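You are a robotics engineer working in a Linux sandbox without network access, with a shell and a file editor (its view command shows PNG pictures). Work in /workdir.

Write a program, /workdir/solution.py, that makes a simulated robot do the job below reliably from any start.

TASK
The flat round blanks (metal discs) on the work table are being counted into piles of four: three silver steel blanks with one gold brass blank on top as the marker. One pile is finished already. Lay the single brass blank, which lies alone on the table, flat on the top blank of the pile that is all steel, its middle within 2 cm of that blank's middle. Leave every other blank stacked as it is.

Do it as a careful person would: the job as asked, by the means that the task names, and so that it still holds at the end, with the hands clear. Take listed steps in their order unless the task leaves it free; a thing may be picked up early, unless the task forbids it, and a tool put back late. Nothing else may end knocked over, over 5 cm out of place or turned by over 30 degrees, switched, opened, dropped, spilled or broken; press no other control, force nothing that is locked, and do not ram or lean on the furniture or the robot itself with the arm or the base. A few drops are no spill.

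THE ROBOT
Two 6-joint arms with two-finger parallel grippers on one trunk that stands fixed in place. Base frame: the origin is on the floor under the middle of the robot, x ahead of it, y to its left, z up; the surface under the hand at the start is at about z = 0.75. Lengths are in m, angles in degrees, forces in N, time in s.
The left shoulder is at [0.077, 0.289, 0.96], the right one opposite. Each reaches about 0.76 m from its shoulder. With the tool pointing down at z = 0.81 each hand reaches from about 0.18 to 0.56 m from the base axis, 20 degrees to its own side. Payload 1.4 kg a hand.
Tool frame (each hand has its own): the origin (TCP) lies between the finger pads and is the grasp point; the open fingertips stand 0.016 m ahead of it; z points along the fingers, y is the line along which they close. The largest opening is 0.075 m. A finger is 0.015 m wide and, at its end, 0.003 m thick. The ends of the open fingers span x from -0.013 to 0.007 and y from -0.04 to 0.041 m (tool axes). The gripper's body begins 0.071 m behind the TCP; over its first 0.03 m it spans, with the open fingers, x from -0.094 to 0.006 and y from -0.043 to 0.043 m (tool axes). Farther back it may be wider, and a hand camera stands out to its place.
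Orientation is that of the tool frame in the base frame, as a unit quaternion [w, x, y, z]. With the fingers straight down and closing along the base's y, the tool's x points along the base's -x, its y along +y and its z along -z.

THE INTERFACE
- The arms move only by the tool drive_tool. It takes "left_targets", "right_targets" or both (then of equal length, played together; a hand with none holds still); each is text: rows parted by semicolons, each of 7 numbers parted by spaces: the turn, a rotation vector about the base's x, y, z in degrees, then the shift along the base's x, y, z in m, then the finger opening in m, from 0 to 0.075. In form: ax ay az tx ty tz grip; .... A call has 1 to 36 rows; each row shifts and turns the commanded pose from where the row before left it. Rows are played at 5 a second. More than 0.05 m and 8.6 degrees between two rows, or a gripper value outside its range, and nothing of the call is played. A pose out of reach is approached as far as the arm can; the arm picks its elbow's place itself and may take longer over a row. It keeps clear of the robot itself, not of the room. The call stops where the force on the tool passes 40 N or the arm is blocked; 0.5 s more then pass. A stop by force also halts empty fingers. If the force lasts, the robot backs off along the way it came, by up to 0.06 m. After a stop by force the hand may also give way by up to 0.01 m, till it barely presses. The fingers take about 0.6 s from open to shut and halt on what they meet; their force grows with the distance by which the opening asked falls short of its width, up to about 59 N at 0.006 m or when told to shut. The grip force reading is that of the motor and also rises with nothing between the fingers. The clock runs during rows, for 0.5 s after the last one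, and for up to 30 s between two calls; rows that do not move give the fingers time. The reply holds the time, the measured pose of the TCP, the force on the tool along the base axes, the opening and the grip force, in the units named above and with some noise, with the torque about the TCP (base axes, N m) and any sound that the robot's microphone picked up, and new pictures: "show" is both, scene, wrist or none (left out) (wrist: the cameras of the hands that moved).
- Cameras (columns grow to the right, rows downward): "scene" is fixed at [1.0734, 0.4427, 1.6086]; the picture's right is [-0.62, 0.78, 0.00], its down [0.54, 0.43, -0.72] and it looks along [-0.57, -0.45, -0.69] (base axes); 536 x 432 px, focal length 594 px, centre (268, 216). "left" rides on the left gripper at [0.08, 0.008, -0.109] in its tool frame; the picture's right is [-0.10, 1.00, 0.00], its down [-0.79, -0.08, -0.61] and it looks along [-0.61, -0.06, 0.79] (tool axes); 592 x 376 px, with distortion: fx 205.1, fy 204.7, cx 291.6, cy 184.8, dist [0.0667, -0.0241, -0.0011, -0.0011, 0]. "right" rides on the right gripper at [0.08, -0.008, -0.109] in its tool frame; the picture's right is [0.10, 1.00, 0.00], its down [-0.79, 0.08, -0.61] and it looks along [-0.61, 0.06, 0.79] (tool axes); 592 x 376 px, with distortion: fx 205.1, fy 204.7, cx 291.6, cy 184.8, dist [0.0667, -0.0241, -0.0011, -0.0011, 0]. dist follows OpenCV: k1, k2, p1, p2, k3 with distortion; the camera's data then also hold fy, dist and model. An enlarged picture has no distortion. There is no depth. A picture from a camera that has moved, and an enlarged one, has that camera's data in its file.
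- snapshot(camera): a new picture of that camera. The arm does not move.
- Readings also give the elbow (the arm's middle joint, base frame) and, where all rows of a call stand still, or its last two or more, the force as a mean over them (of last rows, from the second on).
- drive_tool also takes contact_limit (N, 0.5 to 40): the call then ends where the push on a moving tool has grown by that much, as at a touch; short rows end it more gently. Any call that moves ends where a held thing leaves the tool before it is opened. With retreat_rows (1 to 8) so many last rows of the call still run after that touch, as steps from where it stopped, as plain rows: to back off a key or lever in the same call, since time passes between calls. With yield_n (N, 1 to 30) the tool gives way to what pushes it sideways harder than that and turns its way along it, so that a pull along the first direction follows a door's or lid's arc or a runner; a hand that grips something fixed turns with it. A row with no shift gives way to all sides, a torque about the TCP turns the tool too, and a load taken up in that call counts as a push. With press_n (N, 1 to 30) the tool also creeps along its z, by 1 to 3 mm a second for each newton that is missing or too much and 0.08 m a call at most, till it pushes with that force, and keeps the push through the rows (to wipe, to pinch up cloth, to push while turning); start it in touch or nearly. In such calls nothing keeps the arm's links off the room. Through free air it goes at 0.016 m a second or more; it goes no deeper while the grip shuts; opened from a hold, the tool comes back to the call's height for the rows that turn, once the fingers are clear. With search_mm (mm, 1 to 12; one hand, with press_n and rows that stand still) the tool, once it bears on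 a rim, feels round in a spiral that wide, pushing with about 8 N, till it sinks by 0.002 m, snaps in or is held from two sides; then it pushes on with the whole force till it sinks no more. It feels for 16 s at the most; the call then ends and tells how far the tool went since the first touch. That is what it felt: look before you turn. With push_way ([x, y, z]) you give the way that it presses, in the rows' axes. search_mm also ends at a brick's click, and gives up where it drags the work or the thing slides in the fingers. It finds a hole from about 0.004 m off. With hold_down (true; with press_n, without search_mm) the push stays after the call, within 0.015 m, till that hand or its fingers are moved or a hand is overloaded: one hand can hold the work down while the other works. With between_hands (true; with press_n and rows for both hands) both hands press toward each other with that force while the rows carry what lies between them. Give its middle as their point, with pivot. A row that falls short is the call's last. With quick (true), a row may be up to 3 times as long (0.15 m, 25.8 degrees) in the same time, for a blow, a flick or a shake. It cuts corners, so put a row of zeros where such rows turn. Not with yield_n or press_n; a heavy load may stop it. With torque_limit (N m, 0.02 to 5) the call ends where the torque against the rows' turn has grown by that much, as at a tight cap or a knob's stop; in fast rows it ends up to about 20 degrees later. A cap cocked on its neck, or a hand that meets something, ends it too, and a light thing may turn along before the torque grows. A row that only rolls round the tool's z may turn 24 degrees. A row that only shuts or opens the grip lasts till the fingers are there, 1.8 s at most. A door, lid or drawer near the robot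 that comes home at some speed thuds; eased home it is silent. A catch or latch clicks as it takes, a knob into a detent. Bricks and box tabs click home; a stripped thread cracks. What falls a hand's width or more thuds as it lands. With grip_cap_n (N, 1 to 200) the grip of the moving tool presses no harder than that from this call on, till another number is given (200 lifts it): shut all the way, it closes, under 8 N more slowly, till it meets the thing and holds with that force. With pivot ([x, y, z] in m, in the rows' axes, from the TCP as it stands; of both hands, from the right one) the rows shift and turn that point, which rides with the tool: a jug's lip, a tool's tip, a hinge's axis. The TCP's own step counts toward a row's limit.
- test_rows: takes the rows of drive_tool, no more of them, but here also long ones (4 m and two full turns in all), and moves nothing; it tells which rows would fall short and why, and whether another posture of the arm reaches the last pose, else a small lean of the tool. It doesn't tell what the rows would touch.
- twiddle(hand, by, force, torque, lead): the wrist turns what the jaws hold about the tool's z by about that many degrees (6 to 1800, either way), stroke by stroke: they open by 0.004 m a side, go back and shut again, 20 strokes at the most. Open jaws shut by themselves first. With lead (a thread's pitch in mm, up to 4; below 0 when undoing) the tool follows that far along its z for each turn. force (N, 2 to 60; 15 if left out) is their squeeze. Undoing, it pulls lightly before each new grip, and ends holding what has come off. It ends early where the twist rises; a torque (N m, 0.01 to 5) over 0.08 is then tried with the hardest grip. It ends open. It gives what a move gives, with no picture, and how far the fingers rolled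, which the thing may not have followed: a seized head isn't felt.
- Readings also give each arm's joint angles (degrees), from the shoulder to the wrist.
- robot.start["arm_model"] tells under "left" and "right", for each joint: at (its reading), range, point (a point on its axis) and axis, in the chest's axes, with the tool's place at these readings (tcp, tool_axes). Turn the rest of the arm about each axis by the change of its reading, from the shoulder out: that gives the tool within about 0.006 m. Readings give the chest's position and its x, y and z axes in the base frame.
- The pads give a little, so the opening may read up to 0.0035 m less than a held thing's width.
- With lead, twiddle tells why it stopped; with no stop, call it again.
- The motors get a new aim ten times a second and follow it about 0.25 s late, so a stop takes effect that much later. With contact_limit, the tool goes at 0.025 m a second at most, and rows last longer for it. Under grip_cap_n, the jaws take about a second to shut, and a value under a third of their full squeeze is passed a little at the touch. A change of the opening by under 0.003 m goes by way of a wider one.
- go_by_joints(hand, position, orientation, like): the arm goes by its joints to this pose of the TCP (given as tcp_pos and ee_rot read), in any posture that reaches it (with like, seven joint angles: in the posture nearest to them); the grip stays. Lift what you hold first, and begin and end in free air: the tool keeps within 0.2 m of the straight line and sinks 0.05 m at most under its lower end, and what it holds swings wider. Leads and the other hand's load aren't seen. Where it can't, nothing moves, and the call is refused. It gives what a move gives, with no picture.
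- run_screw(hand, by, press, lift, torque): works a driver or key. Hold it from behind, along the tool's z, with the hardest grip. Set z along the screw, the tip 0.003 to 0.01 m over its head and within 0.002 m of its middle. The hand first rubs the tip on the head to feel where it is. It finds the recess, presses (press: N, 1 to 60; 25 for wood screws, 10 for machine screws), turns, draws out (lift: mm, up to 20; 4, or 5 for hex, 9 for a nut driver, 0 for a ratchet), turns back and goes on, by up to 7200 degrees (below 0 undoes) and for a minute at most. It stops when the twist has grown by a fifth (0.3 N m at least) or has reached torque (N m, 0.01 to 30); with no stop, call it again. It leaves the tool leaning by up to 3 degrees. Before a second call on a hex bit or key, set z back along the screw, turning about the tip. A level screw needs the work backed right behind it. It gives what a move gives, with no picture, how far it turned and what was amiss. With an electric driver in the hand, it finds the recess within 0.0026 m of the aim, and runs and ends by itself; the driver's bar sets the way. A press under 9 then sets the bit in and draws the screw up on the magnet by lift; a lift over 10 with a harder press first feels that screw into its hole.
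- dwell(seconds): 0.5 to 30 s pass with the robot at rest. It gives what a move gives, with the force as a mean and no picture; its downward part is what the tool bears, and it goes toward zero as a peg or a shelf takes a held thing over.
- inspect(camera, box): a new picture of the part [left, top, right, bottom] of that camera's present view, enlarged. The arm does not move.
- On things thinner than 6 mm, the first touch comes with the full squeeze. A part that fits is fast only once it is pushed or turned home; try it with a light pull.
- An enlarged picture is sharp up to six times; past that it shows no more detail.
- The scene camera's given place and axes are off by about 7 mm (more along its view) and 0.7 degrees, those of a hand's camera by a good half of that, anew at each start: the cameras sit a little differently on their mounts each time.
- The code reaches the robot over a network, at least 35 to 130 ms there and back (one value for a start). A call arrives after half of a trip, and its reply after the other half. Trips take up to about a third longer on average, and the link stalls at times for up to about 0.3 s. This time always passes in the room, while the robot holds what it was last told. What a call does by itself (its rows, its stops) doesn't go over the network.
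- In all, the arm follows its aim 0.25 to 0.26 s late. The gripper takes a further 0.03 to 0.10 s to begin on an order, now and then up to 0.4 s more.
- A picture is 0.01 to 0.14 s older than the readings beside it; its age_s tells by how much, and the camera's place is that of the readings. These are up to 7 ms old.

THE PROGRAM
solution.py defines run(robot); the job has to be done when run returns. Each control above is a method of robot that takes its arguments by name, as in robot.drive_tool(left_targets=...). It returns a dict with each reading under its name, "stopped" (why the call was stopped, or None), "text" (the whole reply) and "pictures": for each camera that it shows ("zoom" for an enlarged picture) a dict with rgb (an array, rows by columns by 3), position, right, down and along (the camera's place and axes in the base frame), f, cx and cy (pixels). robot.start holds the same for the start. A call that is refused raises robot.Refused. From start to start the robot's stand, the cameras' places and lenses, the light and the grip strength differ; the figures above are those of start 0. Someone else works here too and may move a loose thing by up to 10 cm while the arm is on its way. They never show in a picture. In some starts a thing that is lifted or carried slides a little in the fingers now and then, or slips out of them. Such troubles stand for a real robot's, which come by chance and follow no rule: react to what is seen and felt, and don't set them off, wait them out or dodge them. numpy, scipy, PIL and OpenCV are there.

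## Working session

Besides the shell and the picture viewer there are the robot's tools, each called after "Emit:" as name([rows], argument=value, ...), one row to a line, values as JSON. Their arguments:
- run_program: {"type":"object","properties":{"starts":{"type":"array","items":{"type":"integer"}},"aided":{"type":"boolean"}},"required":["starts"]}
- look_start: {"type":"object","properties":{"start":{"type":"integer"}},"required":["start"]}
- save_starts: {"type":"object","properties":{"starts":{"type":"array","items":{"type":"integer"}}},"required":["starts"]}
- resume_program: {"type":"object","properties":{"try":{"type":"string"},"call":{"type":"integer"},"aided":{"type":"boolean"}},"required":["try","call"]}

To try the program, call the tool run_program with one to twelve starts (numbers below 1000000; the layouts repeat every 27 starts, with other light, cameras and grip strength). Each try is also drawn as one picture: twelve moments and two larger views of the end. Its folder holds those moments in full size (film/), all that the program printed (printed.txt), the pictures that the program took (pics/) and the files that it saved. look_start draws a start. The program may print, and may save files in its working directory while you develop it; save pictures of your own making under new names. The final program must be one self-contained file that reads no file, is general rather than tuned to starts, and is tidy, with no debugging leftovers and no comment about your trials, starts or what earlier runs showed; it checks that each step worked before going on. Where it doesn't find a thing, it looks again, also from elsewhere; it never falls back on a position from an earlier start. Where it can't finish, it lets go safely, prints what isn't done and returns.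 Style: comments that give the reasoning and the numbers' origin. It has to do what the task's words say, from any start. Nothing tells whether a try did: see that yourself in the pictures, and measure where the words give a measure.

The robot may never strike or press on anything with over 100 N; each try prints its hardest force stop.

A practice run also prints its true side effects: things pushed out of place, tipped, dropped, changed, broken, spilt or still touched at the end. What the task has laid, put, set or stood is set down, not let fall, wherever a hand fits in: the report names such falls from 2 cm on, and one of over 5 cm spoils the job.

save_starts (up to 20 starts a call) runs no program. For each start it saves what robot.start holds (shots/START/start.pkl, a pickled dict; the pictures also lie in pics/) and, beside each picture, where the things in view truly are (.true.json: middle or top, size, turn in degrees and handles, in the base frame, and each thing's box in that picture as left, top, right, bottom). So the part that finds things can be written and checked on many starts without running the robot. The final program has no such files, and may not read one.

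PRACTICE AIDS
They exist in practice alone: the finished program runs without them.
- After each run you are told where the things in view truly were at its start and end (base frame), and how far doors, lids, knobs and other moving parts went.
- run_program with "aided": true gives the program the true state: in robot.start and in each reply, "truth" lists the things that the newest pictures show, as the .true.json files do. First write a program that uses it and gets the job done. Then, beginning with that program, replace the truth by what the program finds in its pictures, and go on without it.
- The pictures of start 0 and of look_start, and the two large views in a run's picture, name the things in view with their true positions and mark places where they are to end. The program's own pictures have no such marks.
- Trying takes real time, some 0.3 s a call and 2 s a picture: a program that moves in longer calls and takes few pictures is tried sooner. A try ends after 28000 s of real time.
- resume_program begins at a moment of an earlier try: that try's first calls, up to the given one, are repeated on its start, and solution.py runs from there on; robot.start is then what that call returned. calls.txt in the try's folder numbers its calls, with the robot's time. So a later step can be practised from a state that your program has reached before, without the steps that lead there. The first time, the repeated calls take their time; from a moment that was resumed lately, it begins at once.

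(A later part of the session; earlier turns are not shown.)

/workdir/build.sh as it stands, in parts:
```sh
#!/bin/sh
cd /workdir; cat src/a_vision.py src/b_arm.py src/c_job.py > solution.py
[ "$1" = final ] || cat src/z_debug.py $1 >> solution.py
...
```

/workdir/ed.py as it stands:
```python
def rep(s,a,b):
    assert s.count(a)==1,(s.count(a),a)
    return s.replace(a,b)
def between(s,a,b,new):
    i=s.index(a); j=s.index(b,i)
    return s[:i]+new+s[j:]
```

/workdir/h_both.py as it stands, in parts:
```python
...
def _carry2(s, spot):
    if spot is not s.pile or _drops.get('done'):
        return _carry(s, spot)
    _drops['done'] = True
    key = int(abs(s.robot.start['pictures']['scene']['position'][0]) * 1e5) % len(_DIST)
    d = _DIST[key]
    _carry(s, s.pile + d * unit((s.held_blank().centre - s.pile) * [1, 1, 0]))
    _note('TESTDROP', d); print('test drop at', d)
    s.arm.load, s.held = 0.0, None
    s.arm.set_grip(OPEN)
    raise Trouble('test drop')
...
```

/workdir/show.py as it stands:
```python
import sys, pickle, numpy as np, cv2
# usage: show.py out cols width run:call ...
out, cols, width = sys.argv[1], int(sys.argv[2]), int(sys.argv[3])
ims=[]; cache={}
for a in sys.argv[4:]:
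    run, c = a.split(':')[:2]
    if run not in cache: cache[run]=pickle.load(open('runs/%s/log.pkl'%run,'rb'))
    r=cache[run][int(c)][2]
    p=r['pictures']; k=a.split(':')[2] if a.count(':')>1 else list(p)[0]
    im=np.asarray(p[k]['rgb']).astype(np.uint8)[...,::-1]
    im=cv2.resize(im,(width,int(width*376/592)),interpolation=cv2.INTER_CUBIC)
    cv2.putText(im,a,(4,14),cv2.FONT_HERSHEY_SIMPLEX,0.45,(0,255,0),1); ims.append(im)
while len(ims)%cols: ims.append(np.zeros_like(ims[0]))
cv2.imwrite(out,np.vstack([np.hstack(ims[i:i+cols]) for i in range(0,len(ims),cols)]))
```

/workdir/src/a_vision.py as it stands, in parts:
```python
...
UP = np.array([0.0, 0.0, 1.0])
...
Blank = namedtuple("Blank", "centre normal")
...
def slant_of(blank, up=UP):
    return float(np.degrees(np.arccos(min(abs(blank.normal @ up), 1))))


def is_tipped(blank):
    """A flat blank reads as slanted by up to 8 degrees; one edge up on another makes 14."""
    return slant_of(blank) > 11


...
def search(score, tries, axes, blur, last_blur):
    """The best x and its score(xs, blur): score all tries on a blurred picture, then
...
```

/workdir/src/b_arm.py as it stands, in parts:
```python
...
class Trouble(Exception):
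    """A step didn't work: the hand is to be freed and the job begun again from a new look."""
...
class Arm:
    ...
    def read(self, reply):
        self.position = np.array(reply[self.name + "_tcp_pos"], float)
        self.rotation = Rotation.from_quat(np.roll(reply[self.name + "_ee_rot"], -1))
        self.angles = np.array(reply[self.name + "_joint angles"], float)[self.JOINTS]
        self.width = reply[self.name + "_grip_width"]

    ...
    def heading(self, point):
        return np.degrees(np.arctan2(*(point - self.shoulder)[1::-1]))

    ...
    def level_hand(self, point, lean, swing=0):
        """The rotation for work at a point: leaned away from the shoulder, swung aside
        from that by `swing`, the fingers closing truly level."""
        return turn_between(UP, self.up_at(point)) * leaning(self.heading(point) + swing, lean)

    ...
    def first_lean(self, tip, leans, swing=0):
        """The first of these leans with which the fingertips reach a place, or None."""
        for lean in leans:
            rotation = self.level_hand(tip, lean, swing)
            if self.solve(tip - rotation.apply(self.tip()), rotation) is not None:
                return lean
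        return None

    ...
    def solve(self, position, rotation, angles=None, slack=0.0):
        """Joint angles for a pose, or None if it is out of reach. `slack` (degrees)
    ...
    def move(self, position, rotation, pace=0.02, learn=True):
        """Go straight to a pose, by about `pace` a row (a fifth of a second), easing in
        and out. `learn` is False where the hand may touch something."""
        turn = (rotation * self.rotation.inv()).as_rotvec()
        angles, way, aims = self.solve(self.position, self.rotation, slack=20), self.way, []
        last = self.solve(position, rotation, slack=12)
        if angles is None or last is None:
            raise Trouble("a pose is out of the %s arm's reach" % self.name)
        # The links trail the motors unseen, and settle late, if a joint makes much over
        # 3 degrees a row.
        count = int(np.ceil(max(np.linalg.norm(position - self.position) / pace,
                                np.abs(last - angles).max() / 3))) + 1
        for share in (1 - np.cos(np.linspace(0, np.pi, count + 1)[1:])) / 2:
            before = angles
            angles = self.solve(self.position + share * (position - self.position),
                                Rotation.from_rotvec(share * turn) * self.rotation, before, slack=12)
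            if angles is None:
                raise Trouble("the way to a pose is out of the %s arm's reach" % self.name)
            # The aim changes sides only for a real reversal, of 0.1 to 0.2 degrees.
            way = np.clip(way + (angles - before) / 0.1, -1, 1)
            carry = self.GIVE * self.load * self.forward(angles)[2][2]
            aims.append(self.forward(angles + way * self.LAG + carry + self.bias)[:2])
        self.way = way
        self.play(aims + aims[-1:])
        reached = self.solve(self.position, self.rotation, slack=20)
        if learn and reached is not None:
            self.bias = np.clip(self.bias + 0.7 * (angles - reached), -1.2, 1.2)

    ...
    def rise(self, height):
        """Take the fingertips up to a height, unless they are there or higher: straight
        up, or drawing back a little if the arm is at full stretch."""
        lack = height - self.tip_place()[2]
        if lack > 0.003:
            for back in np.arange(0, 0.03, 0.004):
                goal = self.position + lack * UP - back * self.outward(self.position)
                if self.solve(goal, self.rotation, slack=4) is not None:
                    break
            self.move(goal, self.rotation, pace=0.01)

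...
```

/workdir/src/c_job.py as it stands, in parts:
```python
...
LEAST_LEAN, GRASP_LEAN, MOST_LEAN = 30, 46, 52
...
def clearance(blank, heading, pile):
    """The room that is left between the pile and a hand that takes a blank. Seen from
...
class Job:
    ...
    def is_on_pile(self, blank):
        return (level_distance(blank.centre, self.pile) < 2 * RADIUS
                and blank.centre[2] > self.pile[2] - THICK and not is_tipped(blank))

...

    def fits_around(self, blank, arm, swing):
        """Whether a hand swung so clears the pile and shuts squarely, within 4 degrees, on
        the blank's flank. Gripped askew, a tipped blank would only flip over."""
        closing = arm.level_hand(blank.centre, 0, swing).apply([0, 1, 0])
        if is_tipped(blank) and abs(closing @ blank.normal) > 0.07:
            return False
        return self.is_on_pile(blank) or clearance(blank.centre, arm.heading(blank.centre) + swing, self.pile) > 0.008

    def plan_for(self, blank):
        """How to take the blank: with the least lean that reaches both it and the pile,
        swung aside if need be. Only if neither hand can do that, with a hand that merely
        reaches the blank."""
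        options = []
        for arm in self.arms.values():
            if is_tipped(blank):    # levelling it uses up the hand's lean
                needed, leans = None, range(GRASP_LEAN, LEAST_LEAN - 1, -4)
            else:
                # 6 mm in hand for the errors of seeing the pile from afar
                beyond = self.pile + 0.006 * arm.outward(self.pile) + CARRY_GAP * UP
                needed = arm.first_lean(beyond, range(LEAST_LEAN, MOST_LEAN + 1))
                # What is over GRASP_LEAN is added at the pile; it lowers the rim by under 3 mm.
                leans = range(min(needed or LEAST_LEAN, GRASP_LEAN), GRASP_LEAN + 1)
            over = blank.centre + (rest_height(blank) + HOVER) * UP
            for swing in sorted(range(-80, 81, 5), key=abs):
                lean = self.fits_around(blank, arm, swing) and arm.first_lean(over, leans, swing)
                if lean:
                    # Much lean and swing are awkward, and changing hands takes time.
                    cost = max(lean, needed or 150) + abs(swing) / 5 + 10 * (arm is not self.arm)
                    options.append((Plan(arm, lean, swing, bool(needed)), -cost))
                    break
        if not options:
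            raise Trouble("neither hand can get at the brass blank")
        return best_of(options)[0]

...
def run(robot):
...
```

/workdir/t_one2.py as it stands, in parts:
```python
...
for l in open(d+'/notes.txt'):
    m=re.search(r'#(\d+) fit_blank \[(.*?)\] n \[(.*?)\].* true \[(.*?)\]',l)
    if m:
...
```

Emit:
run_program(starts=[27,28,29,36,37,38], aided=true)

```text
start 27: the program ran to its end; ended at 187 s after 63 calls; force stops 0; side effects: brass blank tipped; picture: runs/014_start27/film.png
truly, at the start (base frame, m): brass blank middle [0.516, -0.092, 0.756], turned -135.0 degrees; steel blank middle [0.651, 0.014, 0.779], turned -135.0 degrees; green wheel button middle [0.332, -0.537, 0.814], slid to -0.0 (shut 0.0, open 0.004); red stop button middle [0.293, -0.576, 0.814], slid to -0.0 (shut 0.0, open 0.004); blue cycle button middle [0.255, -0.615, 0.814], slid to -0.0 (shut 0.0, open 0.004); yellow reset button middle [0.296, -0.657, 0.814], slid to -0.0 (shut 0.0, open 0.004); hatch switch middle [0.205, -0.665, 0.822], turned to 0.0 degrees (shut 0.0, open 90.0); white measure button middle [0.414, -0.443, 0.776], slid to -0.0 (shut 0.0, open 0.004); main switch middle [0.274, -0.733, 0.821], turned to 90.0 degrees (shut 0.0, open 90.0); chuck switch middle [0.148, -0.721, 0.822], turned to 0.0 degrees (shut 0.0, open 90.0); steel blank middle [0.651, 0.014, 0.767], turned -135.0 degrees; steel blank middle [0.651, 0.014, 0.756], turned -135.0 degrees; emergency stop button middle [0.217, -0.79, 0.834], slid to 0.0 (shut 0.0, open 0.008); third table drawer middle [0.21, -0.385, 0.63], slid to 0.0 (shut 0.0, open 0.34); second table drawer middle [0.561, -0.033, 0.63], slid to 0.0 (shut 0.0, open 0.34)
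truly, at the end (base frame, m): brass blank middle [0.644, -0.022, 0.774], turned -154.0 degrees; steel blank middle [0.651, 0.014, 0.779], turned -135.0 degrees; steel blank middle [0.651, 0.014, 0.767], turned -135.0 degrees; steel blank middle [0.651, 0.014, 0.756], turned -135.0 degrees; second table drawer middle [0.561, -0.033, 0.63], slid to 0.0 (shut 0.0, open 0.34); aluminium bearing housing middle [0.806, -0.127, 0.775], turned -117.0 degrees; white measure button middle [0.414, -0.443, 0.776], slid to -0.0 (shut 0.0, open 0.004); brass blank middle [0.863, 0.057, 0.791], turned -135.0 degrees; steel blank middle [0.863, 0.057, 0.779], turned -135.0 degrees; steel blank middle [0.863, 0.057, 0.767], turned -135.0 degrees; steel blank middle [0.863, 0.057, 0.756], turned -135.0 degrees
truly, parts that move: green wheel button slides from 0 (shut) to 4 (open) mm: -0 at the start, -0 to -0 on the way, -0 at the end; red stop button slides from 0 (shut) to 4 (open) mm: -0 at the start, -0 to -0 on the way, -0 at the end; blue cycle button slides from 0 (shut) to 4 (open) mm: -0 at the start, -0 to -0 on the way, -0 at the end; yellow reset button slides from 0 (shut) to 4 (open) mm: -0 at the start, -0 to -0 on the way, -0 at the end; hatch switch turns from 0 (shut) to 90 (open) degrees: 0 at the start, 0 to 0 on the way, 0 at the end; white measure button slides from 0 (shut) to 4 (open) mm: -0 at the start, -0 to -0 on the way, -0 at the end; main switch turns from 0 (shut) to 90 (open) degrees: 90 at the start, 90 to 90 on the way, 90 at the end; chuck switch turns from 0 (shut) to 90 (open) degrees: 0 at the start, 0 to 0 on the way, 0 at the end
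Trouble: the pile is not seen where it was
test drop at 0.024
Trouble: test drop
Trouble: neither hand can get at the brass blank
Trouble: neither hand can get at the brass blank
Trouble: neither hand can get at the brass blank
Trouble: neither hand can get at the brass blank
Trouble: neither hand can get at the brass blank
Trouble: neither hand can get at the brass blank
Trouble: neither hand can get at the brass blank
Trouble: neither hand can get at the brass blank
Trouble: neither hand can get at the brass blank
Trouble: neither hand can get at the brass blank
Not done: the brass blank is not known to lie on the steel pile; neither hand can get at the brass blank

start 28: the program ran to its end; ended at 200 s after 64 calls; force stops 0; side effects: brass blank tipped; picture: runs/014_start28/film.png
truly, at the start (base frame, m): brass blank middle [0.516, -0.021, 0.756], turned -135.0 degrees; steel blank middle [0.651, 0.085, 0.779], turned -135.0 degrees; red stop button middle [0.293, -0.506, 0.814], slid to -0.0 (shut 0.0, open 0.004); green wheel button middle [0.332, -0.467, 0.814], slid to -0.0 (shut 0.0, open 0.004); blue cycle button middle [0.255, -0.544, 0.814], slid to -0.0 (shut 0.0, open 0.004); yellow reset button middle [0.296, -0.586, 0.814], slid to -0.0 (shut 0.0, open 0.004); hatch switch middle [0.205, -0.594, 0.822], turned to 0.0 degrees (shut 0.0, open 90.0); gauge probe middle [0.506, -0.414, 0.975], slid to 0.0 (shut 0.0, open 0.11); main switch middle [0.274, -0.663, 0.821], turned to 90.0 degrees (shut 0.0, open 90.0); white measure button middle [0.414, -0.372, 0.776], slid to -0.0 (shut 0.0, open 0.004); emergency stop button middle [0.217, -0.719, 0.834], slid to 0.0 (shut 0.0, open 0.008); third table drawer middle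 [0.21, -0.314, 0.63], slid to 0.0 (shut 0.0, open 0.34); red air valve middle [0.5, -0.8, 1.057], turned to 90.0 degrees (shut 0.0, open 90.0); steel blank middle [0.651, 0.085, 0.767], turned -135.0 degrees; steel blank middle [0.651, 0.085, 0.756], turned -135.0 degrees
truly, at the end (base frame, m): brass blank middle [0.61, 0.074, 0.775], turned -69.0 degrees; steel blank middle [0.651, 0.085, 0.779], turned -135.0 degrees; steel blank middle [0.651, 0.085, 0.767], turned -135.0 degrees; steel blank middle [0.651, 0.085, 0.756], turned -135.0 degrees; aluminium bearing housing middle [0.806, -0.057, 0.775], turned -117.0 degrees; brass blank middle [0.863, 0.127, 0.791], turned -135.0 degrees; second table drawer middle [0.561, 0.038, 0.63], slid to 0.0 (shut 0.0, open 0.34); steel blank middle [0.863, 0.127, 0.779], turned -135.0 degrees; steel blank middle [0.863, 0.127, 0.767], turned -135.0 degrees; steel blank middle [0.863, 0.127, 0.756], turned -135.0 degrees; green wheel button middle [0.332, -0.467, 0.814], slid to -0.0 (shut 0.0, open 0.004); gauge probe middle [0.506, -0.414, 0.975], slid to 0.0 (shut 0.0, open 0.11); white measure button middle [0.414, -0.372, 0.776], slid to -0.0 (shut 0.0, open 0.004); red stop button middle [0.293, -0.506, 0.814], slid to -0.0 (shut 0.0, open 0.004); blue cycle button middle [0.255, -0.544, 0.814], slid to -0.0 (shut 0.0, open 0.004); rusty spigot middle [0.905, -0.057, 0.765], turned -135.0 degrees
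truly, parts that move: red stop button slides from 0 (shut) to 4 (open) mm: -0 at the start, -0 to -0 on the way, -0 at the end; green wheel button slides from 0 (shut) to 4 (open) mm: -0 at the start, -0 to -0 on the way, -0 at the end; blue cycle button slides from 0 (shut) to 4 (open) mm: -0 at the start, -0 to -0 on the way, -0 at the end; yellow reset button slides from 0 (shut) to 4 (open) mm: -0 at the start, -0 to -0 on the way, -0 at the end; hatch switch turns from 0 (shut) to 90 (open) degrees: 0 at the start, 0 to 0 on the way, 0 at the end; gauge probe slides from 0 (shut) to 110 (open) mm: 0 at the start, 0 to 0 on the way, 0 at the end; main switch turns from 0 (shut) to 90 (open) degrees: 90 at the start, 90 to 90 on the way, 90 at the end; white measure button slides from 0 (shut) to 4 (open) mm: -0 at the start, -0 to -0 on the way, -0 at the end
Trouble: the pile is not seen where it was
test drop at 0.024
Trouble: test drop
While clearing the hand: the way to a pose is out of the left arm's reach
Trouble: the way to a pose is out of the left arm's reach
While clearing the hand: the way to a pose is out of the left arm's reach
Trouble: the way to a pose is out of the left arm's reach
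While clearing the hand: the way to a pose is out of the left arm's reach
Trouble: the way to a pose is out of the left arm's reach
While clearing the hand: the way to a pose is out of the left arm's reach
Trouble: the way to a pose is out of the left arm's reach
While clearing the hand: the way to a pose is out of the left arm's reach
Trouble: the way to a pose is out of the left arm's reach
While clearing the hand: the way to a pose is out of the left arm's reach
Trouble: the way to a pose is out of the left arm's reach
While clearing the hand: the way to a pose is out of the left arm's reach
Trouble: the way to a pose is out of the left arm's reach
While clearing the hand: the way to a pose is out of the left arm's reach
Trouble: the way to a pose is out of the left arm's reach
While clearing the hand: the way to a pose is out of the left arm's reach
Trouble: the way to a pose is out of the left arm's reach
While clearing the hand: the way to a pose is out of the left arm's reach
Trouble: the way to a pose is out of the left arm's reach
While clearing the hand: the way to a pose is out of the left arm's reach
Not done: the brass blank is not known to lie on the steel pile; the way to a pose is out of the left arm's reach

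start 29: the program ran to its end; ended at 112 s after 71 calls; force stops 0; side effects: brass blank tipped; picture: runs/014_start29/film.png
truly, at the start (base frame, m): brass blank middle [0.481, -0.057, 0.756], turned -135.0 degrees; steel blank middle [0.615, 0.049, 0.779], turned -135.0 degrees; green wheel button middle [0.297, -0.502, 0.814], slid to -0.0 (shut 0.0, open 0.004); gauge probe middle [0.47, -0.449, 0.975], slid to 0.0 (shut 0.0, open 0.11); red stop button middle [0.258, -0.541, 0.814], slid to -0.0 (shut 0.0, open 0.004); blue cycle button middle [0.219, -0.58, 0.814], slid to -0.0 (shut 0.0, open 0.004); yellow reset button middle [0.261, -0.622, 0.814], slid to -0.0 (shut 0.0, open 0.004); white measure button middle [0.379, -0.407, 0.776], slid to -0.0 (shut 0.0, open 0.004); hatch switch middle [0.17, -0.629, 0.822], turned to 0.0 degrees (shut 0.0, open 90.0); steel blank middle [0.615, 0.049, 0.767], turned -135.0 degrees; steel blank middle [0.615, 0.049, 0.756], turned -135.0 degrees; main switch middle [0.238, -0.698, 0.821], turned to 90.0 degrees (shut 0.0, open 90.0); second table drawer middle [0.526, 0.002, 0.63], slid to 0.0 (shut 0.0, open 0.34); emergency stop button middle [0.182, -0.754, 0.834], slid to 0.0 (shut 0.0, open 0.008); third table drawer middle [0.174, -0.349, 0.63], slid to 0.0 (shut 0.0, open 0.34)
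truly, at the end (base frame, m): brass blank middle [0.613, 0.048, 0.791], turned 108.0 degrees; steel blank middle [0.615, 0.05, 0.779], turned -135.0 degrees; steel blank middle [0.615, 0.05, 0.767], turned -135.0 degrees; steel blank middle [0.615, 0.05, 0.756], turned -135.0 degrees; second table drawer middle [0.526, 0.002, 0.63], slid to 0.0 (shut 0.0, open 0.34); aluminium bearing housing middle [0.771, -0.092, 0.775], turned -117.0 degrees; brass blank middle [0.827, 0.092, 0.791], turned -135.0 degrees; steel blank middle [0.827, 0.092, 0.779], turned -135.0 degrees; steel blank middle [0.827, 0.092, 0.767], turned -135.0 degrees; steel blank middle [0.827, 0.092, 0.756], turned -135.0 degrees; rusty spigot middle [0.87, -0.092, 0.765], turned -135.0 degrees; white measure button middle [0.379, -0.407, 0.776], slid to -0.0 (shut 0.0, open 0.004); gauge probe middle [0.47, -0.449, 0.975], slid to 0.0 (shut 0.0, open 0.11)
truly, parts that move: green wheel button slides from 0 (shut) to 4 (open) mm: -0 at the start, -0 to -0 on the way, -0 at the end; gauge probe slides from 0 (shut) to 110 (open) mm: 0 at the start, 0 to 0 on the way, 0 at the end; red stop button slides from 0 (shut) to 4 (open) mm: -0 at the start, -0 to -0 on the way, -0 at the end; blue cycle button slides from 0 (shut) to 4 (open) mm: -0 at the start, -0 to -0 on the way, -0 at the end; yellow reset button slides from 0 (shut) to 4 (open) mm: -0 at the start, -0 to -0 on the way, -0 at the end; white measure button slides from 0 (shut) to 4 (open) mm: -0 at the start, -0 to -0 on the way, -0 at the end; hatch switch turns from 0 (shut) to 90 (open) degrees: 0 at the start, 0 to 0 on the way, 0 at the end; main switch turns from 0 (shut) to 90 (open) degrees: 90 at the start, 90 to 90 on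 the way, 90 at the end
Trouble: the pile is not seen where it was
test drop at 0.024
Trouble: test drop
The brass blank lies on the steel pile.

start 36: the program ran to its end; ended at 202 s after 65 calls; force stops 0; side effects: brass blank tipped; picture: runs/014_start36/film.png
truly, at the start (base frame, m): brass blank middle [0.516, -0.092, 0.756], turned -135.0 degrees; steel blank middle [0.651, 0.014, 0.779], turned -135.0 degrees; white measure button middle [0.414, -0.443, 0.776], slid to -0.0 (shut 0.0, open 0.004); gauge probe middle [0.506, -0.484, 0.975], slid to 0.0 (shut 0.0, open 0.11); green wheel button middle [0.332, -0.537, 0.814], slid to -0.0 (shut 0.0, open 0.004); third table drawer middle [0.21, -0.385, 0.63], slid to 0.0 (shut 0.0, open 0.34); steel blank middle [0.651, 0.014, 0.767], turned -135.0 degrees; steel blank middle [0.651, 0.014, 0.756], turned -135.0 degrees; second table drawer middle [0.561, -0.033, 0.63], slid to 0.0 (shut 0.0, open 0.34)
truly, at the end (base frame, m): brass blank middle [0.644, -0.022, 0.774], turned -153.0 degrees; steel blank middle [0.651, 0.014, 0.779], turned -135.0 degrees; steel blank middle [0.651, 0.014, 0.767], turned -135.0 degrees; steel blank middle [0.651, 0.014, 0.756], turned -135.0 degrees; second table drawer middle [0.561, -0.033, 0.63], slid to 0.0 (shut 0.0, open 0.34); aluminium bearing housing middle [0.806, -0.127, 0.775], turned -117.0 degrees; white measure button middle [0.414, -0.443, 0.776], slid to -0.0 (shut 0.0, open 0.004); brass blank middle [0.863, 0.057, 0.791], turned -135.0 degrees; steel blank middle [0.863, 0.057, 0.779], turned -135.0 degrees; steel blank middle [0.863, 0.057, 0.767], turned -135.0 degrees; steel blank middle [0.863, 0.057, 0.756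], turned -135.0 degrees; rusty spigot middle [0.905, -0.127, 0.765], turned -135.0 degrees
truly, parts that move: white measure button slides from 0 (shut) to 4 (open) mm: -0 at the start, -0 to -0 on the way, -0 at the end; gauge probe slides from 0 (shut) to 110 (open) mm: 0 at the start, 0 to 0 on the way, 0 at the end; green wheel button slides from 0 (shut) to 4 (open) mm: -0 at the start, -0 to -0 on the way, -0 at the end; third table drawer slides from 0 (shut) to 340 (open) mm: 0 at the start, 0 to 0 on the way, 0 at the end; second table drawer slides from 0 (shut) to 340 (open) mm: 0 at the start, 0 to 0 on the way, 0 at the end; first table drawer slides from 0 (shut) to 340 (open) mm: 0 at the start, 0 to 0 on the way, 0 at the end
Trouble: the pile is not seen where it was
test drop at 0.024
Trouble: test drop
Trouble: neither hand can get at the brass blank
Trouble: neither hand can get at the brass blank
Trouble: neither hand can get at the brass blank
Trouble: neither hand can get at the brass blank
Trouble: neither hand can get at the brass blank
Trouble: neither hand can get at the brass blank
Trouble: neither hand can get at the brass blank
Trouble: neither hand can get at the brass blank
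Trouble: neither hand can get at the brass blank
Trouble: neither hand can get at the brass blank
Not done: the brass blank is not known to lie on the steel pile; neither hand can get at the brass blank

start 37: the program ran to its end; ended at 207 s after 73 calls; force stops 0; side effects: brass blank tipped; picture: runs/014_start37/film.png
truly, at the start (base frame, m): brass blank middle [0.516, -0.021, 0.756], turned -135.0 degrees; steel blank middle [0.651, 0.085, 0.779], turned -135.0 degrees; white measure button middle [0.414, -0.372, 0.776], slid to -0.0 (shut 0.0, open 0.004); gauge probe middle [0.506, -0.414, 0.975], slid to 0.0 (shut 0.0, open 0.11); steel blank middle [0.651, 0.085, 0.767], turned -135.0 degrees; steel blank middle [0.651, 0.085, 0.756], turned -135.0 degrees; green wheel button middle [0.332, -0.467, 0.814], slid to -0.0 (shut 0.0, open 0.004); third table drawer middle [0.21, -0.314, 0.63], slid to 0.0 (shut 0.0, open 0.34); second table drawer middle [0.561, 0.038, 0.63], slid to 0.0 (shut 0.0, open 0.34); red stop button middle [0.293, -0.506, 0.814], slid to -0.0 (shut 0.0, open 0.004); blue cycle button middle [0.255, -0.544, 0.814], slid to -0.0 (shut 0.0, open 0.004)
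truly, at the end (base frame, m): brass blank middle [0.635, 0.051, 0.774], turned -125.0 degrees; steel blank middle [0.65, 0.085, 0.779], turned -135.0 degrees; steel blank middle [0.651, 0.085, 0.767], turned -135.0 degrees; steel blank middle [0.651, 0.085, 0.756], turned -135.0 degrees; green wheel button middle [0.332, -0.467, 0.814], slid to -0.0 (shut 0.0, open 0.004); gauge probe middle [0.506, -0.414, 0.975], slid to 0.0 (shut 0.0, open 0.11); second table drawer middle [0.561, 0.038, 0.63], slid to 0.0 (shut 0.0, open 0.34); white measure button middle [0.414, -0.372, 0.776], slid to -0.0 (shut 0.0, open 0.004); red stop button middle [0.293, -0.506, 0.814], slid to -0.0 (shut 0.0, open 0.004); blue cycle button middle [0.255, -0.544, 0.814], slid to -0.0 (shut 0.0, open 0.004); yellow reset button middle [0.296, -0.586, 0.814], slid to -0.0 (shut 0.0, open 0.004); hatch switch middle [0.205, -0.594, 0.822], turned to 0.0 degrees (shut 0.0, open 90.0); aluminium bearing housing middle [0.806, -0.057, 0.775], turned -117.0 degrees; brass blank middle [0.863, 0.127, 0.791], turned -135.0 degrees; steel blank middle [0.863, 0.127, 0.779], turned -135.0 degrees; steel blank middle [0.863, 0.127, 0.767], turned -135.0 degrees
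truly, parts that move: white measure button slides from 0 (shut) to 4 (open) mm: -0 at the start, -0 to -0 on the way, -0 at the end; gauge probe slides from 0 (shut) to 110 (open) mm: 0 at the start, 0 to 0 on the way, 0 at the end; green wheel button slides from 0 (shut) to 4 (open) mm: -0 at the start, -0 to -0 on the way, -0 at the end; third table drawer slides from 0 (shut) to 340 (open) mm: 0 at the start, 0 to 0 on the way, 0 at the end; second table drawer slides from 0 (shut) to 340 (open) mm: 0 at the start, 0 to 0 on the way, 0 at the end; red stop button slides from 0 (shut) to 4 (open) mm: -0 at the start, -0 to -0 on the way, -0 at the end; blue cycle button slides from 0 (shut) to 4 (open) mm: -0 at the start, -0 to -0 on the way, -0 at the end; hatch switch turns from 0 (shut) to 90 (open) degrees: 0 at the start, 0 to 0 on the way, 0 at the end
Trouble: the pile is not seen where it was
test drop at 0.024
Trouble: test drop
Trouble: neither hand can get at the brass blank
Trouble: neither hand can get at the brass blank
Trouble: neither hand can get at the brass blank
Trouble: neither hand can get at the brass blank
Trouble: neither hand can get at the brass blank
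Trouble: neither hand can get at the brass blank
Trouble: neither hand can get at the brass blank
Trouble: neither hand can get at the brass blank
Trouble: neither hand can get at the brass blank
Trouble: neither hand can get at the brass blank
Not done: the brass blank is not known to lie on the steel pile; neither hand can get at the brass blank

start 38: the program ran to its end; ended at 136 s after 67 calls; force stops 0; side effects: brass blank tipped; picture: runs/014_start38/film.png
truly, at the start (base frame, m): brass blank middle [0.481, -0.057, 0.756], turned -135.0 degrees; steel blank middle [0.615, 0.049, 0.779], turned -135.0 degrees; white measure button middle [0.379, -0.407, 0.776], slid to -0.0 (shut 0.0, open 0.004); gauge probe middle [0.47, -0.449, 0.975], slid to 0.0 (shut 0.0, open 0.11); steel blank middle [0.615, 0.049, 0.767], turned -135.0 degrees; steel blank middle [0.615, 0.049, 0.756], turned -135.0 degrees; second table drawer middle [0.526, 0.002, 0.63], slid to 0.0 (shut 0.0, open 0.34); third table drawer middle [0.174, -0.349, 0.63], slid to 0.0 (shut 0.0, open 0.34); aluminium bearing housing middle [0.771, -0.092, 0.775], turned -117.0 degrees
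truly, at the end (base frame, m): brass blank middle [0.586, 0.03, 0.775], turned -94.0 degrees; steel blank middle [0.615, 0.049, 0.779], turned -135.0 degrees; steel blank middle [0.615, 0.049, 0.767], turned -135.0 degrees; steel blank middle [0.615, 0.049, 0.756], turned -135.0 degrees; second table drawer middle [0.526, 0.002, 0.63], slid to 0.0 (shut 0.0, open 0.34); aluminium bearing housing middle [0.771, -0.092, 0.775], turned -117.0 degrees; white measure button middle [0.379, -0.407, 0.776], slid to -0.0 (shut 0.0, open 0.004); brass blank middle [0.827, 0.092, 0.791], turned -135.0 degrees; steel blank middle [0.827, 0.092, 0.779], turned -135.0 degrees; steel blank middle [0.827, 0.092, 0.767], turned -135.0 degrees; gauge probe middle [0.47, -0.449, 0.975], slid to 0.0 (shut 0.0, open 0.11); steel blank middle [0.827, 0.092, 0.756], turned -135.0 degrees; rusty spigot middle [0.87, -0.092, 0.765], turned -135.0 degrees
truly, parts that move: white measure button slides from 0 (shut) to 4 (open) mm: -0 at the start, -0 to -0 on the way, -0 at the end; gauge probe slides from 0 (shut) to 110 (open) mm: 0 at the start, 0 to 0 on the way, 0 at the end; second table drawer slides from 0 (shut) to 340 (open) mm: 0 at the start, 0 to 0 on the way, 0 at the end; third table drawer slides from 0 (shut) to 340 (open) mm: 0 at the start, 0 to 0 on the way, 0 at the end
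Trouble: the pile is not seen where it was
test drop at 0.024
Trouble: test drop
Trouble: neither hand can get at the brass blank
Trouble: neither hand can get at the brass blank
Trouble: neither hand can get at the brass blank
Trouble: neither hand can get at the brass blank
Trouble: neither hand can get at the brass blank
Trouble: neither hand can get at the brass blank
Trouble: neither hand can get at the brass blank
Trouble: neither hand can get at the brass blank
Trouble: neither hand can get at the brass blank
Trouble: neither hand can get at the brass blank
Not done: the brass blank is not known to lie on the steel pile; neither hand can get at the brass blank
```

```bash
cd /workdir && for s in 27 28 29 36 37 38; do echo == $s; grep -E '^plan' runs/014_start$s/notes.txt | head -3 | tr '\n' '|'; echo; sed -n '/TESTDROP/,$p' runs/014_start$s/notes.txt | uniq -w 22 | grep -vE 's -?0\.[0-3]. ' | grep -E 'fit_|move|TROUBLE|plan' | cut -c1-135 | head -6; done; python3 - <<'E'
import re,subprocess
a=[]
for s in (27,28,29,36,37,38):
    t=open('runs/014_start%d/notes.txt'%s).read(); t=t[t.index('TESTDROP'):]
    a.append('014_start%d:%s'%(s,re.search(r'#(\d+) fit_blank',t)[1]))
subprocess.run(['python3','show.py','m0.png','3','400']+a)
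E
```

```text
== 27
plan right (30, 0, True)|plan right (45, 0, True)|plan right (46, 0, True)|
  move r t 58.5 by [ 0.  0. 21.9] err [-0.6 1.2 -3. ] 0.3deg elbow 55.7 w 0.0748 bias [-0.2 -0.3  0.3 -0.4 -0.2 -0. ]
  move r t 59.7 by [0. 0. 3.] err [ 0.2 -0.1 -1.8] 0.0deg elbow 55.7 w 0.0748 bias [-0.1 -0.4  0.3 -0.2 -0.2 -0. ]
  move r t 62.3 by [-89. -45.6 33.5] err [-0.4 -0.7 -1.4] 0.2deg elbow 66.2 w 0.0748 bias [-0.1 -0.3 -0.2  0.2 -0.1  0.1]
   #44 fit_blank [647.6 -11.8 784.4] n [ -9.6 -49.5] s 0.54 true [644. -22. 774.]
   #44 fit_blank [646.2 -10.6 784.4] n [-51.5  19.8] s 0.44 true [644. -22. 774.]
TROUBLE in plan_for neither hand can get at the brass blank
== 28
plan right (30, 0, True)|plan left (36, 0, True)|plan left (37, 0, True)|
  move l t 74.3 by [ 0.  0. 52.7] err [ 6.4 -1.  1.3] 0.4deg elbow 16.3 w 0.0746 bias [ 0.1 -1.2  1.2 -1.2 -0.3 -0.1]
  move l t 74.3 by [-93.3 36.  27.8] err [ 93.3 -36. -27.8] 5.5deg elbow 16.3 w 0.0746 bias [ 0.1 -1.2  1.2 -1.2 -0.3 -0.1]
   #46 fit_blank [601.9 81.9 764.5] n [-54.  -19.3] s 0.48 true [610. 74. 775.]
   #46 fit_blank [602.4 81.7 764. ] n [-53.9 -19.5] s 0.49 true [610. 74. 775.]
plan left (46, 40, False)
  move l t 74.3 by [-73.4 -15.  -2.3] err [73.4 15.  2.3] 40.2deg elbow 16.3 w 0.0746 bias [ 0.1 -1.2  1.2 -1.2 -0.3 -0.1]
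== 29
plan right (30, 0, True)|plan right (40, 0, True)|plan right (41, 0, True)|
  move r t 59.5 by [ 0. 0. 18.] err [-0.9 0.4 -4.3] 0.3deg elbow 58.2 w 0.0745 bias [-0.  -0.4  0.1 -0.2 -0.2 -0.2]
  move r t 60.7 by [0. 0. 4.4] err [ 0.4 0.5 -0.4] 0.2deg elbow 57.8 w 0.0745 bias [-0.  -0.5  0.1 -0.  -0.2 -0.2]
  move r t 62.9 by [-86.1 -50.8 33.6] err [-1.  0.4 0.5] 0.4deg elbow 74.8 w 0.0745 bias [-0.  -0.3 -0.2  0.1  0.  -0.1]
   #44 fit_blank [624.7 -7.1 769.4] n [-2.8 -5.1] s 0.59 true [617. -27. 756.]
   #44 fit_blank [625.1 -7. 769.1] n [-2.9 -5.1] s 0.59 true [617. -27. 756.]
plan right (39, 15, True)
== 36
plan right (30, 0, True)|plan right (45, 0, True)|plan right (46, 0, True)|
  move r t 64.7 by [ 0.  0. 14.7] err [-0.4 0.5 -4.8] 0.4deg elbow 53.3 w 0.0748 bias [-0.  -0.3  0.1 -0.2  0.1 -0.3]
  move r t 66.0 by [0. 0. 4.9] err [0.3 0.5 1.5] 0.4deg elbow 53.2 w 0.0748 bias [-0.1 -0.1 -0.3  0.2  0.1 -0.3]
  move r t 68.6 by [-89.7 -44.3 32.8] err [-0.9 -2.8 -3.1] 0.7deg elbow 63.6 w 0.0748 bias [ 0.1 -0.2 -0.5  0.1  0.1  0.1]
   #46 fit_blank [653. -12.3 778. ] n [-13.1 -50.4] s 0.50 true [644. -22. 774.]
   #46 fit_blank [652.9 -12.4 778. ] n [-13.4 -50.4] s 0.50 true [644. -22. 774.]
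   #46 fit_blank [651.6 -11.1 778.6] n [-50.8  15.3] s 0.42 true [644. -22. 774.]
== 37
plan right (30, 0, True)|plan left (36, 0, True)|plan left (35, 0, True)|
  move l t 82.8 by [ 0.  0. 34.2] err [-0.4 1.6 -2.3] 0.2deg elbow 34.8 w 0.0745 bias [ 0.1  0.3 -1.2  0.5  0.2  0.1]
  move l t 86.6 by [-92.8 37.2 34.9] err [ 3.6 -1.6 1.4] 0.5deg elbow 73.3 w 0.0745 bias [ 0.  -0.  -0.5  0.4 -0.  -0. ]
   #54 fit_blank [639.  43. 773.3] n [-20.1 -45. ] s 0.50 true [635. 51. 774.]
   #54 fit_blank [638.9 43.1 773.4] n [-19.9 -45. ] s 0.50 true [635. 51. 774.]
TROUBLE in plan_for neither hand can get at the brass blank
  move l t 101.4 by [-42.9 17.2 -1.4] err [-0.8 0.6 1.4] 0.2deg elbow 90.2 w 0.0745 bias [-0.   0.2 -0.6  0.3 -0.2 -0. ]
== 38
plan right (30, 0, True)|plan left (30, 0, True)|plan left (31, 0, True)|
  move l t 66.7 by [ 0.  0. 18.7] err [1.4 0.3 4.2] 0.2deg elbow 43.5 w 0.075 bias [ 0.2  0.1  0.4 -0.2 -0.1 -0.1]
  move l t 70.7 by [-89.1 45.4 26.7] err [-2.7 0.6 -5.2] 0.4deg elbow 87.7 w 0.075 bias [ 0.1  0.  -0.3  0.2 -0.1 -0.1]
   #44 fit_blank [586.9 24.9 785.2] n [-45.2 -28.7] s 0.48 true [586. 30. 775.]
plan right (46, 0, False)
  move l t 88.9 by [-235.1 227.3 125.2] err [ 0.3 -0.4 1.7] 0.6deg elbow 103.7 w 0.075 bias [ 0.2  0.3 -0.1  0.2  0.1  0.1]
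  move r t 95.7 by [ 280.4 303.8 -155.6] err [-0.3 -0.3 -2.8] 0.5deg elbow 91.5 w 0.075 bias [-0.1  0.1 -0.1 -0.1  0.2 -0.1]
```

View /workdir/m0.png

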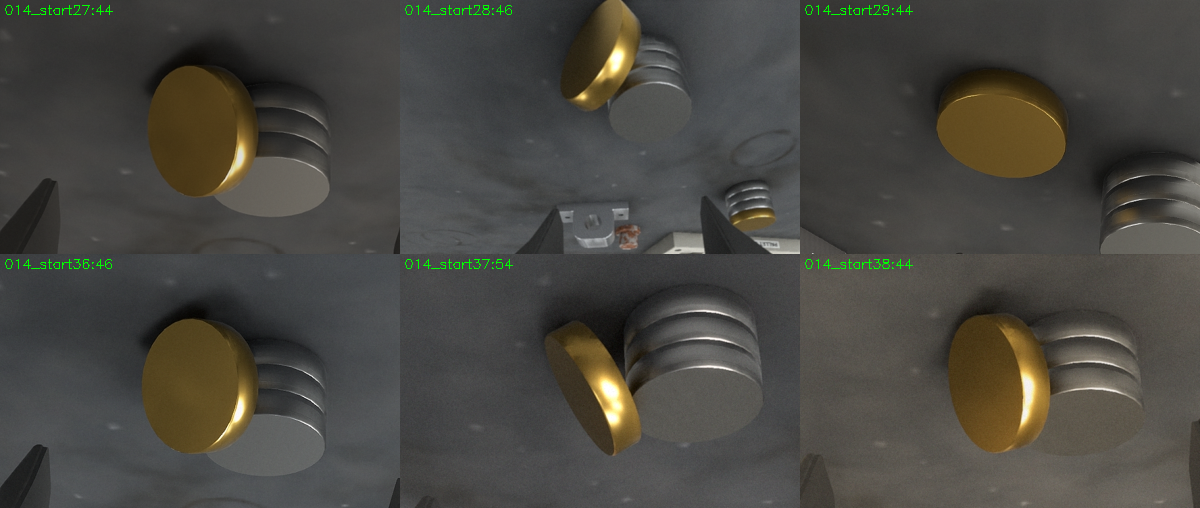

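```bash
cd /workdir && grep -B22 TESTDROP runs/014_start28/notes.txt | uniq -w 22 | cut -c1-150; echo; sed -n '/TESTDROP/,$p' runs/014_start38/notes.txt | uniq -w 22 | sed -n '10,24p' | cut -c1-130; sed -n '/^plan/,/^line_up/p' runs/014_start28/notes.txt | grep -E 'fit_pile|fit_bl' | uniq -w 16| head -12 | cut -c1-110
```

```text
   #30 fit_blank [518.6 -15.2 744.9] n [ 2.9 -1.7] s 0.48 true [516. -21. 756.]
  move l t 50.9 by [ 4.9 -3.1 2.5] err [ 0. -0.2 0.7] 0.2deg elbow 78.0 w 0.0749 bias [-0.   0.  -0.3  0.2  0.1 -0.1]
   #32 fit_blank [517.4 -16.1 745.4] n [ 2.3 -0.6] s 0.50 true [516. -21. 756.]
  move l t 54.8 by [ -1.8 -0.6 -19.2] err [ 0.1 -0.7 1.2] 0.4deg elbow 79.1 w 0.0749 bias [-0.   0.  -0.3  0.2  0.1 -0.1]
   #34 fit_blank [517.8 -16.2 745.4] n [ 3.1 -2.1] s 0.51 true [516. -21. 756.]
grasp
  move l t 60.5 by [ 1.2 -0.8 22. ] err [-1.2 -0.1 -1.3] 0.7deg elbow 77.4 w 0.0486 bias [-0.2 -0.2  0.1 -0.4 -0.2  0. ]
   #37 fit_blank [518.9 -17.6 765.7] n [ 3.  -2.2] s 0.50 true [515. -22. 775.]
  held [-2.7 0.4 -2.2] lean -37.6 roll -0.2
bring_near_pile
  move l t 64.4 by [59.4 47.3 1.7] err [ 0.3 -0.  0.1] 0.3deg elbow 66.1 w 0.0486 bias [-0.1 -0.3  0.4 -0.6  0.1  0.1]
   #39 fit_blank [578.7 29.7 767.8] n [ 2.6 -1.3] s 0.49 true [574. 25. 778.]
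  held [-3.1 0.1 -2.3] lean -37.3 roll -0.6
   #40 fit_pile [653.7 91.8 772. ] s 0.56
   #40 fit_pile [655.1 91.7 771.4] s 0.57
  apart 98.2
carry
  move l t 68.1 by [ 0.  0. 16.4] err [-0.4 1.2 -1.1] 0.3deg elbow 65.2 w 0.0486 bias [-0.  -0.4  0.3 -0.7  0.1 -0. ]
  move l t 70.8 by [58.8 44.9 1.1] err [0.4 2.2 1.8] 0.5deg elbow 42.9 w 0.0486 bias [ 0.1 -0.  -0.1 -0.6 -0.2 -0.1]
TESTDROP 0.024

plan right (46, 0, False)
approach
  move l t 88.9 by [-235.1 227.3 125.2] err [ 0.3 -0.4 1.7] 0.6deg elbow 103.7 w 0.075 bias [ 0.2  0.3 -0.1  0.2  0.1  0.1]
  move r t 95.7 by [ 280.4 303.8 -155.6] err [-0.3 -0.3 -2.8] 0.5deg elbow 91.5 w 0.075 bias [-0.1  0.1 -0.1 -0.1  0.2 -0.1]
   #47 fit_blank [580.8 38.1 794.7] n [-44.4 -35.1] s 0.67 true [586. 30. 775.]
   #47 fit_blank [579.8 37.6 794.7] n [-44.5 -28.1] s 0.67 true [586. 30. 775.]
   #48 fit_pile [608.4 57.9 807.6] s 0.19
   #48 fit_pile [608.3 57.9 807.9] s 0.14
TROUBLE in plan_for neither hand can get at the brass blank
clear_hand
  move r t 101.9 by [-81.6 -50.6 35.9] err [-1.8 -1.3 -2.6] 0.4deg elbow 98.6 w 0.075 bias [-0.2  0.2 -0.5  0.1 -0.1 -0.1]
find_blank
   #51 fit_blank [582.8 43.8 800.2] n [-29.2 -28.8] s 0.53 true [586. 30. 775.]
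   #51 fit_blank [583.1 44. 800. ] n [-30.5 -29.6] s 0.53 true [586. 30. 775.]
TROUBLE in plan_for neither hand can get at the brass blank
   #11 fit_blank [523.2 -25.9 751. ] n [-22.4  -9.1] s 0.03 true [516. -21. 756.]
   #13 fit_pile [ 635.3 -140.9 762.3] s 0.08
   #16 fit_blank [502.2 -30.6 747.1] n [ 4.3 -1.4] s 0.57 true [516. -21. 756.]
   #18 fit_pile [643.1 73.6 765.4] s 0.64
   #19 fit_pile [586.3 30. 800.4] s 0.19
   #20 fit_pile [629.7 63.4 763.9] s 0.26
   #21 fit_pile [378.7 407.3 792.8] s 0.14
   #22 fit_pile [500.9 536.8 761.4] s 0.13
   #25 fit_blank [531.3 -26.4 725.9] n [-6.  -4.8] s 0.24 true [516. -21. 756.]
   #27 fit_pile [648.9 95.4 768.3] s 0.45
   #48 fit_blank [603.  83.7 766.7] n [25.8 22. ] s 0.17 true [610. 74. 775.]
   #50 fit_blank [597.1 92.6 781.6] n [37.4 11.4] s 0.13 true [610. 74. 775.]
```

```bash
cd /workdir && python3 - <<'E'
import pickle,numpy as np
log=pickle.load(open('runs/014_start28/log.pkl','rb'))
for c in range(41,46):
    m,k,r=log[c]
    if m=='drive_tool':
        rows=np.array([x.split() for x in k['left_targets'].split(';')],float)
        print(c,len(rows),(rows[:,3:6].sum(0)*1e3).round(1),rows[:,:3].sum(0).round(1),r['left_tcp_pos'],r['left_joint angles'],r['left_force'],r['left_grip_width'],r['stopped'], [t['centre'] for t in r.get('truth',[]) if t['name']=='brass blank'][:1])
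print(log[44][2]['text'][:600])
E
ls runs/014_start28/film | head -20
```

```text
41 5 [ 3.5 -1.8 32.5] [-0.8 -1.4 -0.1] [0.5735, 0.0318, 0.7985] [27.4, 57.2, 0.0, 65.2, 23.4, 89.3, 0.3] [-1.2, -0.5, -4.0] 0.0486 None [[0.573, 0.026, 0.793]]
42 10 [ 55.7  50.1 -14.3] [1.5 1.1 6.6] [0.6327, 0.0789, 0.8014] [21.1, 68.3, 0.0, 42.9, 34.6, 90.0, 0.4] [-7.9, 1.8, -1.9] 0.0486 None [[0.632, 0.075, 0.796]]
43 4 [0. 0. 0.] [0. 0. 0.] [0.6263, 0.0802, 0.7982] [21.2, 68.0, 0.0, 43.6, 35.7, 90.0, 0.3] [0.3, 0.0, -0.4] 0.0746 None [[0.61, 0.074, 0.775]]
44 8 [-13.1   4.6  39.1] [ 1.2  3.3 -0.1] [0.6327, 0.0792, 0.8522] [21.0, 75.5, 0.0, 16.3, 55.8, 89.9, 0.3] [-2.7, 1.3, 2.1] 0.0746 None [[0.61, 0.074, 0.775]]
clock: 74.3
left_tcp_pos: [0.6327, 0.0792, 0.8522]
left_ee_rot: [0.274, 0.173, 0.945, -0.052]
left_force: [-2.7, 1.3, 2.1]
left_ft_torque: [-0.1, -0.05, 0.03]
left_grip_width: 0.0746
left_finger_force: 0.1
left_joint angles: [21.0, 75.5, 0.0, 16.3, 55.8, 89.9, 0.3]
left_elbow: [0.317, 0.2008, 1.0261]
left hand out of reach, approached as far as the arm can: row 5 (row 5: the arm is stretched; short by 0.012 m and 0.0 degrees)
right_tcp_pos: [0.2692, -0.3007, 1.0027]
right_ee_rot: [0.005, 0.0, 1.0, 0.0]
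right_force: [0.8, 0.6, -0.8]
right_ft_torque: [0.0, -0.05, -0.05]
right_grip_width: 0.0749

00_0s.png
01_1s.png
02_13s.png
03_25s.png
04_38s.png
05_51s.png
06_71s.png
07_102s.png
08_129s.png
09_157s.png
10_185s.png
11_200s.png
```

```bash
cd /workdir && python3 - <<'E'
from ed import *
s=open('src/b_arm.py').read()
s=rep(s,"if self.solve(goal, self.rotation, slack=4) is not None:","if self.solve(goal, self.rotation) is not None:")
s=between(s,'        turn = (rotation * self.rotation.inv()).as_rotvec()','            carry = self.GIVE','''        last = self.solve(position, rotation, slack=12)
        if last is None:
            raise Trouble("a pose is out of the %s arm's reach" % self.name)
        turn = (rotation * self.rotation.inv()).as_rotvec()
        # The links trail the motors unseen, and settle late, if a joint makes much over
        # 3 degrees a row.
        count = int(np.ceil(max(np.linalg.norm(position - self.position) / pace,
                                np.abs(last - self.angles).max() / 3))) + 1
        path = [self.angles]
        for share in (1 - np.cos(np.linspace(0, np.pi, count + 1)[:-1])) / 2:
            angles = self.solve(self.position + share * (position - self.position),
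                                Rotation.from_rotvec(share * turn) * self.rotation, path[-1], slack=20)
            if angles is not None:    # an arm at full stretch starts a little beyond the model's reach
                path.append(angles)
        path, way, aims = path[1:] + [last], self.way, []
        for before, angles in zip(path, path[1:]):
            # The aim changes sides only for a real reversal, of 0.1 to 0.2 degrees.
            way = np.clip(way + (angles - before) / 0.1, -1, 1)
''')
s=rep(s,"0.7 * (angles - reached)","0.7 * (last - reached)")
open('src/b_arm.py','w').write(s)

s=open('src/c_job.py').read()
s=between(s,'    def fits_around(','    def plan_for(','''    def swings_for(self, blank, arm):
        """The swings with which a hand clears the pile and gets a grip, each with how
        awkward it is, the least first. A tipped blank has to be taken within 15 degrees of
        squarely or it flips over; that also keeps the fingers off a pile that it hides."""
        options = []
        for swing in range(-80, 81, 5):
            closing = arm.level_hand(blank.centre, 0, swing).apply([0, 1, 0])
            askew, margin = (90 - slant_of(blank, closing), -0.012) if is_tipped(blank) else (0, 0.008)
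            room = clearance(blank.centre, arm.heading(blank.centre) + swing, self.pile)
            if askew < 15 and (room > margin or self.is_on_pile(blank)):
                options.append((abs(swing) / 5 + 3 * askew, swing))
        return sorted(options)

''')
s=rep(s,"needed, leans = None, range(GRASP_LEAN, LEAST_LEAN - 1, -4)","needed, leans = None, range(MOST_LEAN, LEAST_LEAN - 1, -4)")
s=between(s,'            for swing in sorted(range(-80','                    options.append((Plan','''            for awkward, swing in self.swings_for(blank, arm):
                lean = arm.first_lean(over, leans, swing)
                if lean:
                    # Much lean is awkward too, and changing hands takes time.
                    cost = awkward + max(lean, needed or 150) + 10 * (arm is not self.arm)
''')
open('src/c_job.py','w').write(s)
E
sed -n '/    def move(self/,/    def shift/p' src/b_arm.py; cat > t_plan.py <<'E'
import pickle, time, numpy as np
exec(open('src/a_vision.py').read()+open('src/b_arm.py').read()+open('src/c_job.py').read())
class R: start=pickle.load(open('runs/014_start28/log.pkl','rb'))[0][2]
j=Job(R)
for name,p in (('A',(.651,.014)),('B',(.651,.085)),('C',(.615,.049))):
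    j.pile=np.r_[p,.785]; out=[]
    for az in range(100,281,15):
        d=np.array([np.cos(np.radians(az)),np.sin(np.radians(az)),0]); s=np.radians(62)
        b=Blank(np.r_[p,.775]+.037*d,d*np.sin(s)+UP*np.cos(s))
        try:
            q=j.plan_for(b); c=q.arm.level_hand(b.centre,0,q.swing).apply([0,1,0])
            out.append('%d:%s%d/%d/%.0f'%(az,q.arm.name[0],q.lean,q.swing,90-slant_of(b,c)))
        except Trouble: out.append('%d:-'%az)
    print(name,*out)
E
time python3 t_plan.py
```

```text
    def move(self, position, rotation, pace=0.02, learn=True):
        """Go straight to a pose, by about `pace` a row (a fifth of a second), easing in
        and out. `learn` is False where the hand may touch something."""
        last = self.solve(position, rotation, slack=12)
        if last is None:
            raise Trouble("a pose is out of the %s arm's reach" % self.name)
        turn = (rotation * self.rotation.inv()).as_rotvec()
        # The links trail the motors unseen, and settle late, if a joint makes much over
        # 3 degrees a row.
        count = int(np.ceil(max(np.linalg.norm(position - self.position) / pace,
                                np.abs(last - self.angles).max() / 3))) + 1
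        path = [self.angles]
        for share in (1 - np.cos(np.linspace(0, np.pi, count + 1)[:-1])) / 2:
            angles = self.solve(self.position + share * (position - self.position),
                                Rotation.from_rotvec(share * turn) * self.rotation, path[-1], slack=20)
            if angles is not None:    # an arm at full stretch starts a little beyond the model's reach
                path.append(angles)
        path, way, aims = path[1:] + [last], self.way, []
        for before, angles in zip(path, path[1:]):
            # The aim changes sides only for a real reversal, of 0.1 to 0.2 degrees.
            way = np.clip(way + (angles - before) / 0.1, -1, 1)
            carry = self.GIVE * self.load * self.forward(angles)[2][2]
            aims.append(self.forward(angles + way * self.LAG + carry + self.bias)[:2])
        self.way = way
        self.play(aims + aims[-1:])
        reached = self.solve(self.position, self.rotation, slack=20)
        if learn and reached is not None:
            self.bias = np.clip(self.bias + 0.7 * (last - reached), -1.2, 1.2)

    def shift(self, by, **how):
A 100:l52/-45/10 115:l52/-40/1 130:l52/-25/1 145:l52/-10/0 160:l52/5/1 175:r52/-35/0 190:r52/-20/1 205:r52/-5/2 220:r52/15/2 235:r52/30/1 250:r52/45/1 265:- 280:-
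B 100:l52/-55/7 115:l52/-45/2 130:l52/-30/2 145:l52/-15/1 160:l52/0/0 175:l52/15/1 190:r52/-25/1 205:r52/-10/1 220:r52/5/2 235:r52/25/2 250:r52/25/12 265:- 280:-
C 100:l52/-60/1 115:l52/-45/2 130:l52/-25/2 145:l52/-10/1 160:l52/5/0 175:l52/20/0 190:r52/-25/1 205:r52/-5/2 220:r52/10/2 235:r52/25/1 250:r52/40/0 265:r52/45/9 280:-
real	0m7.495s
user	0m7.561s
sys	0m0.100s
```

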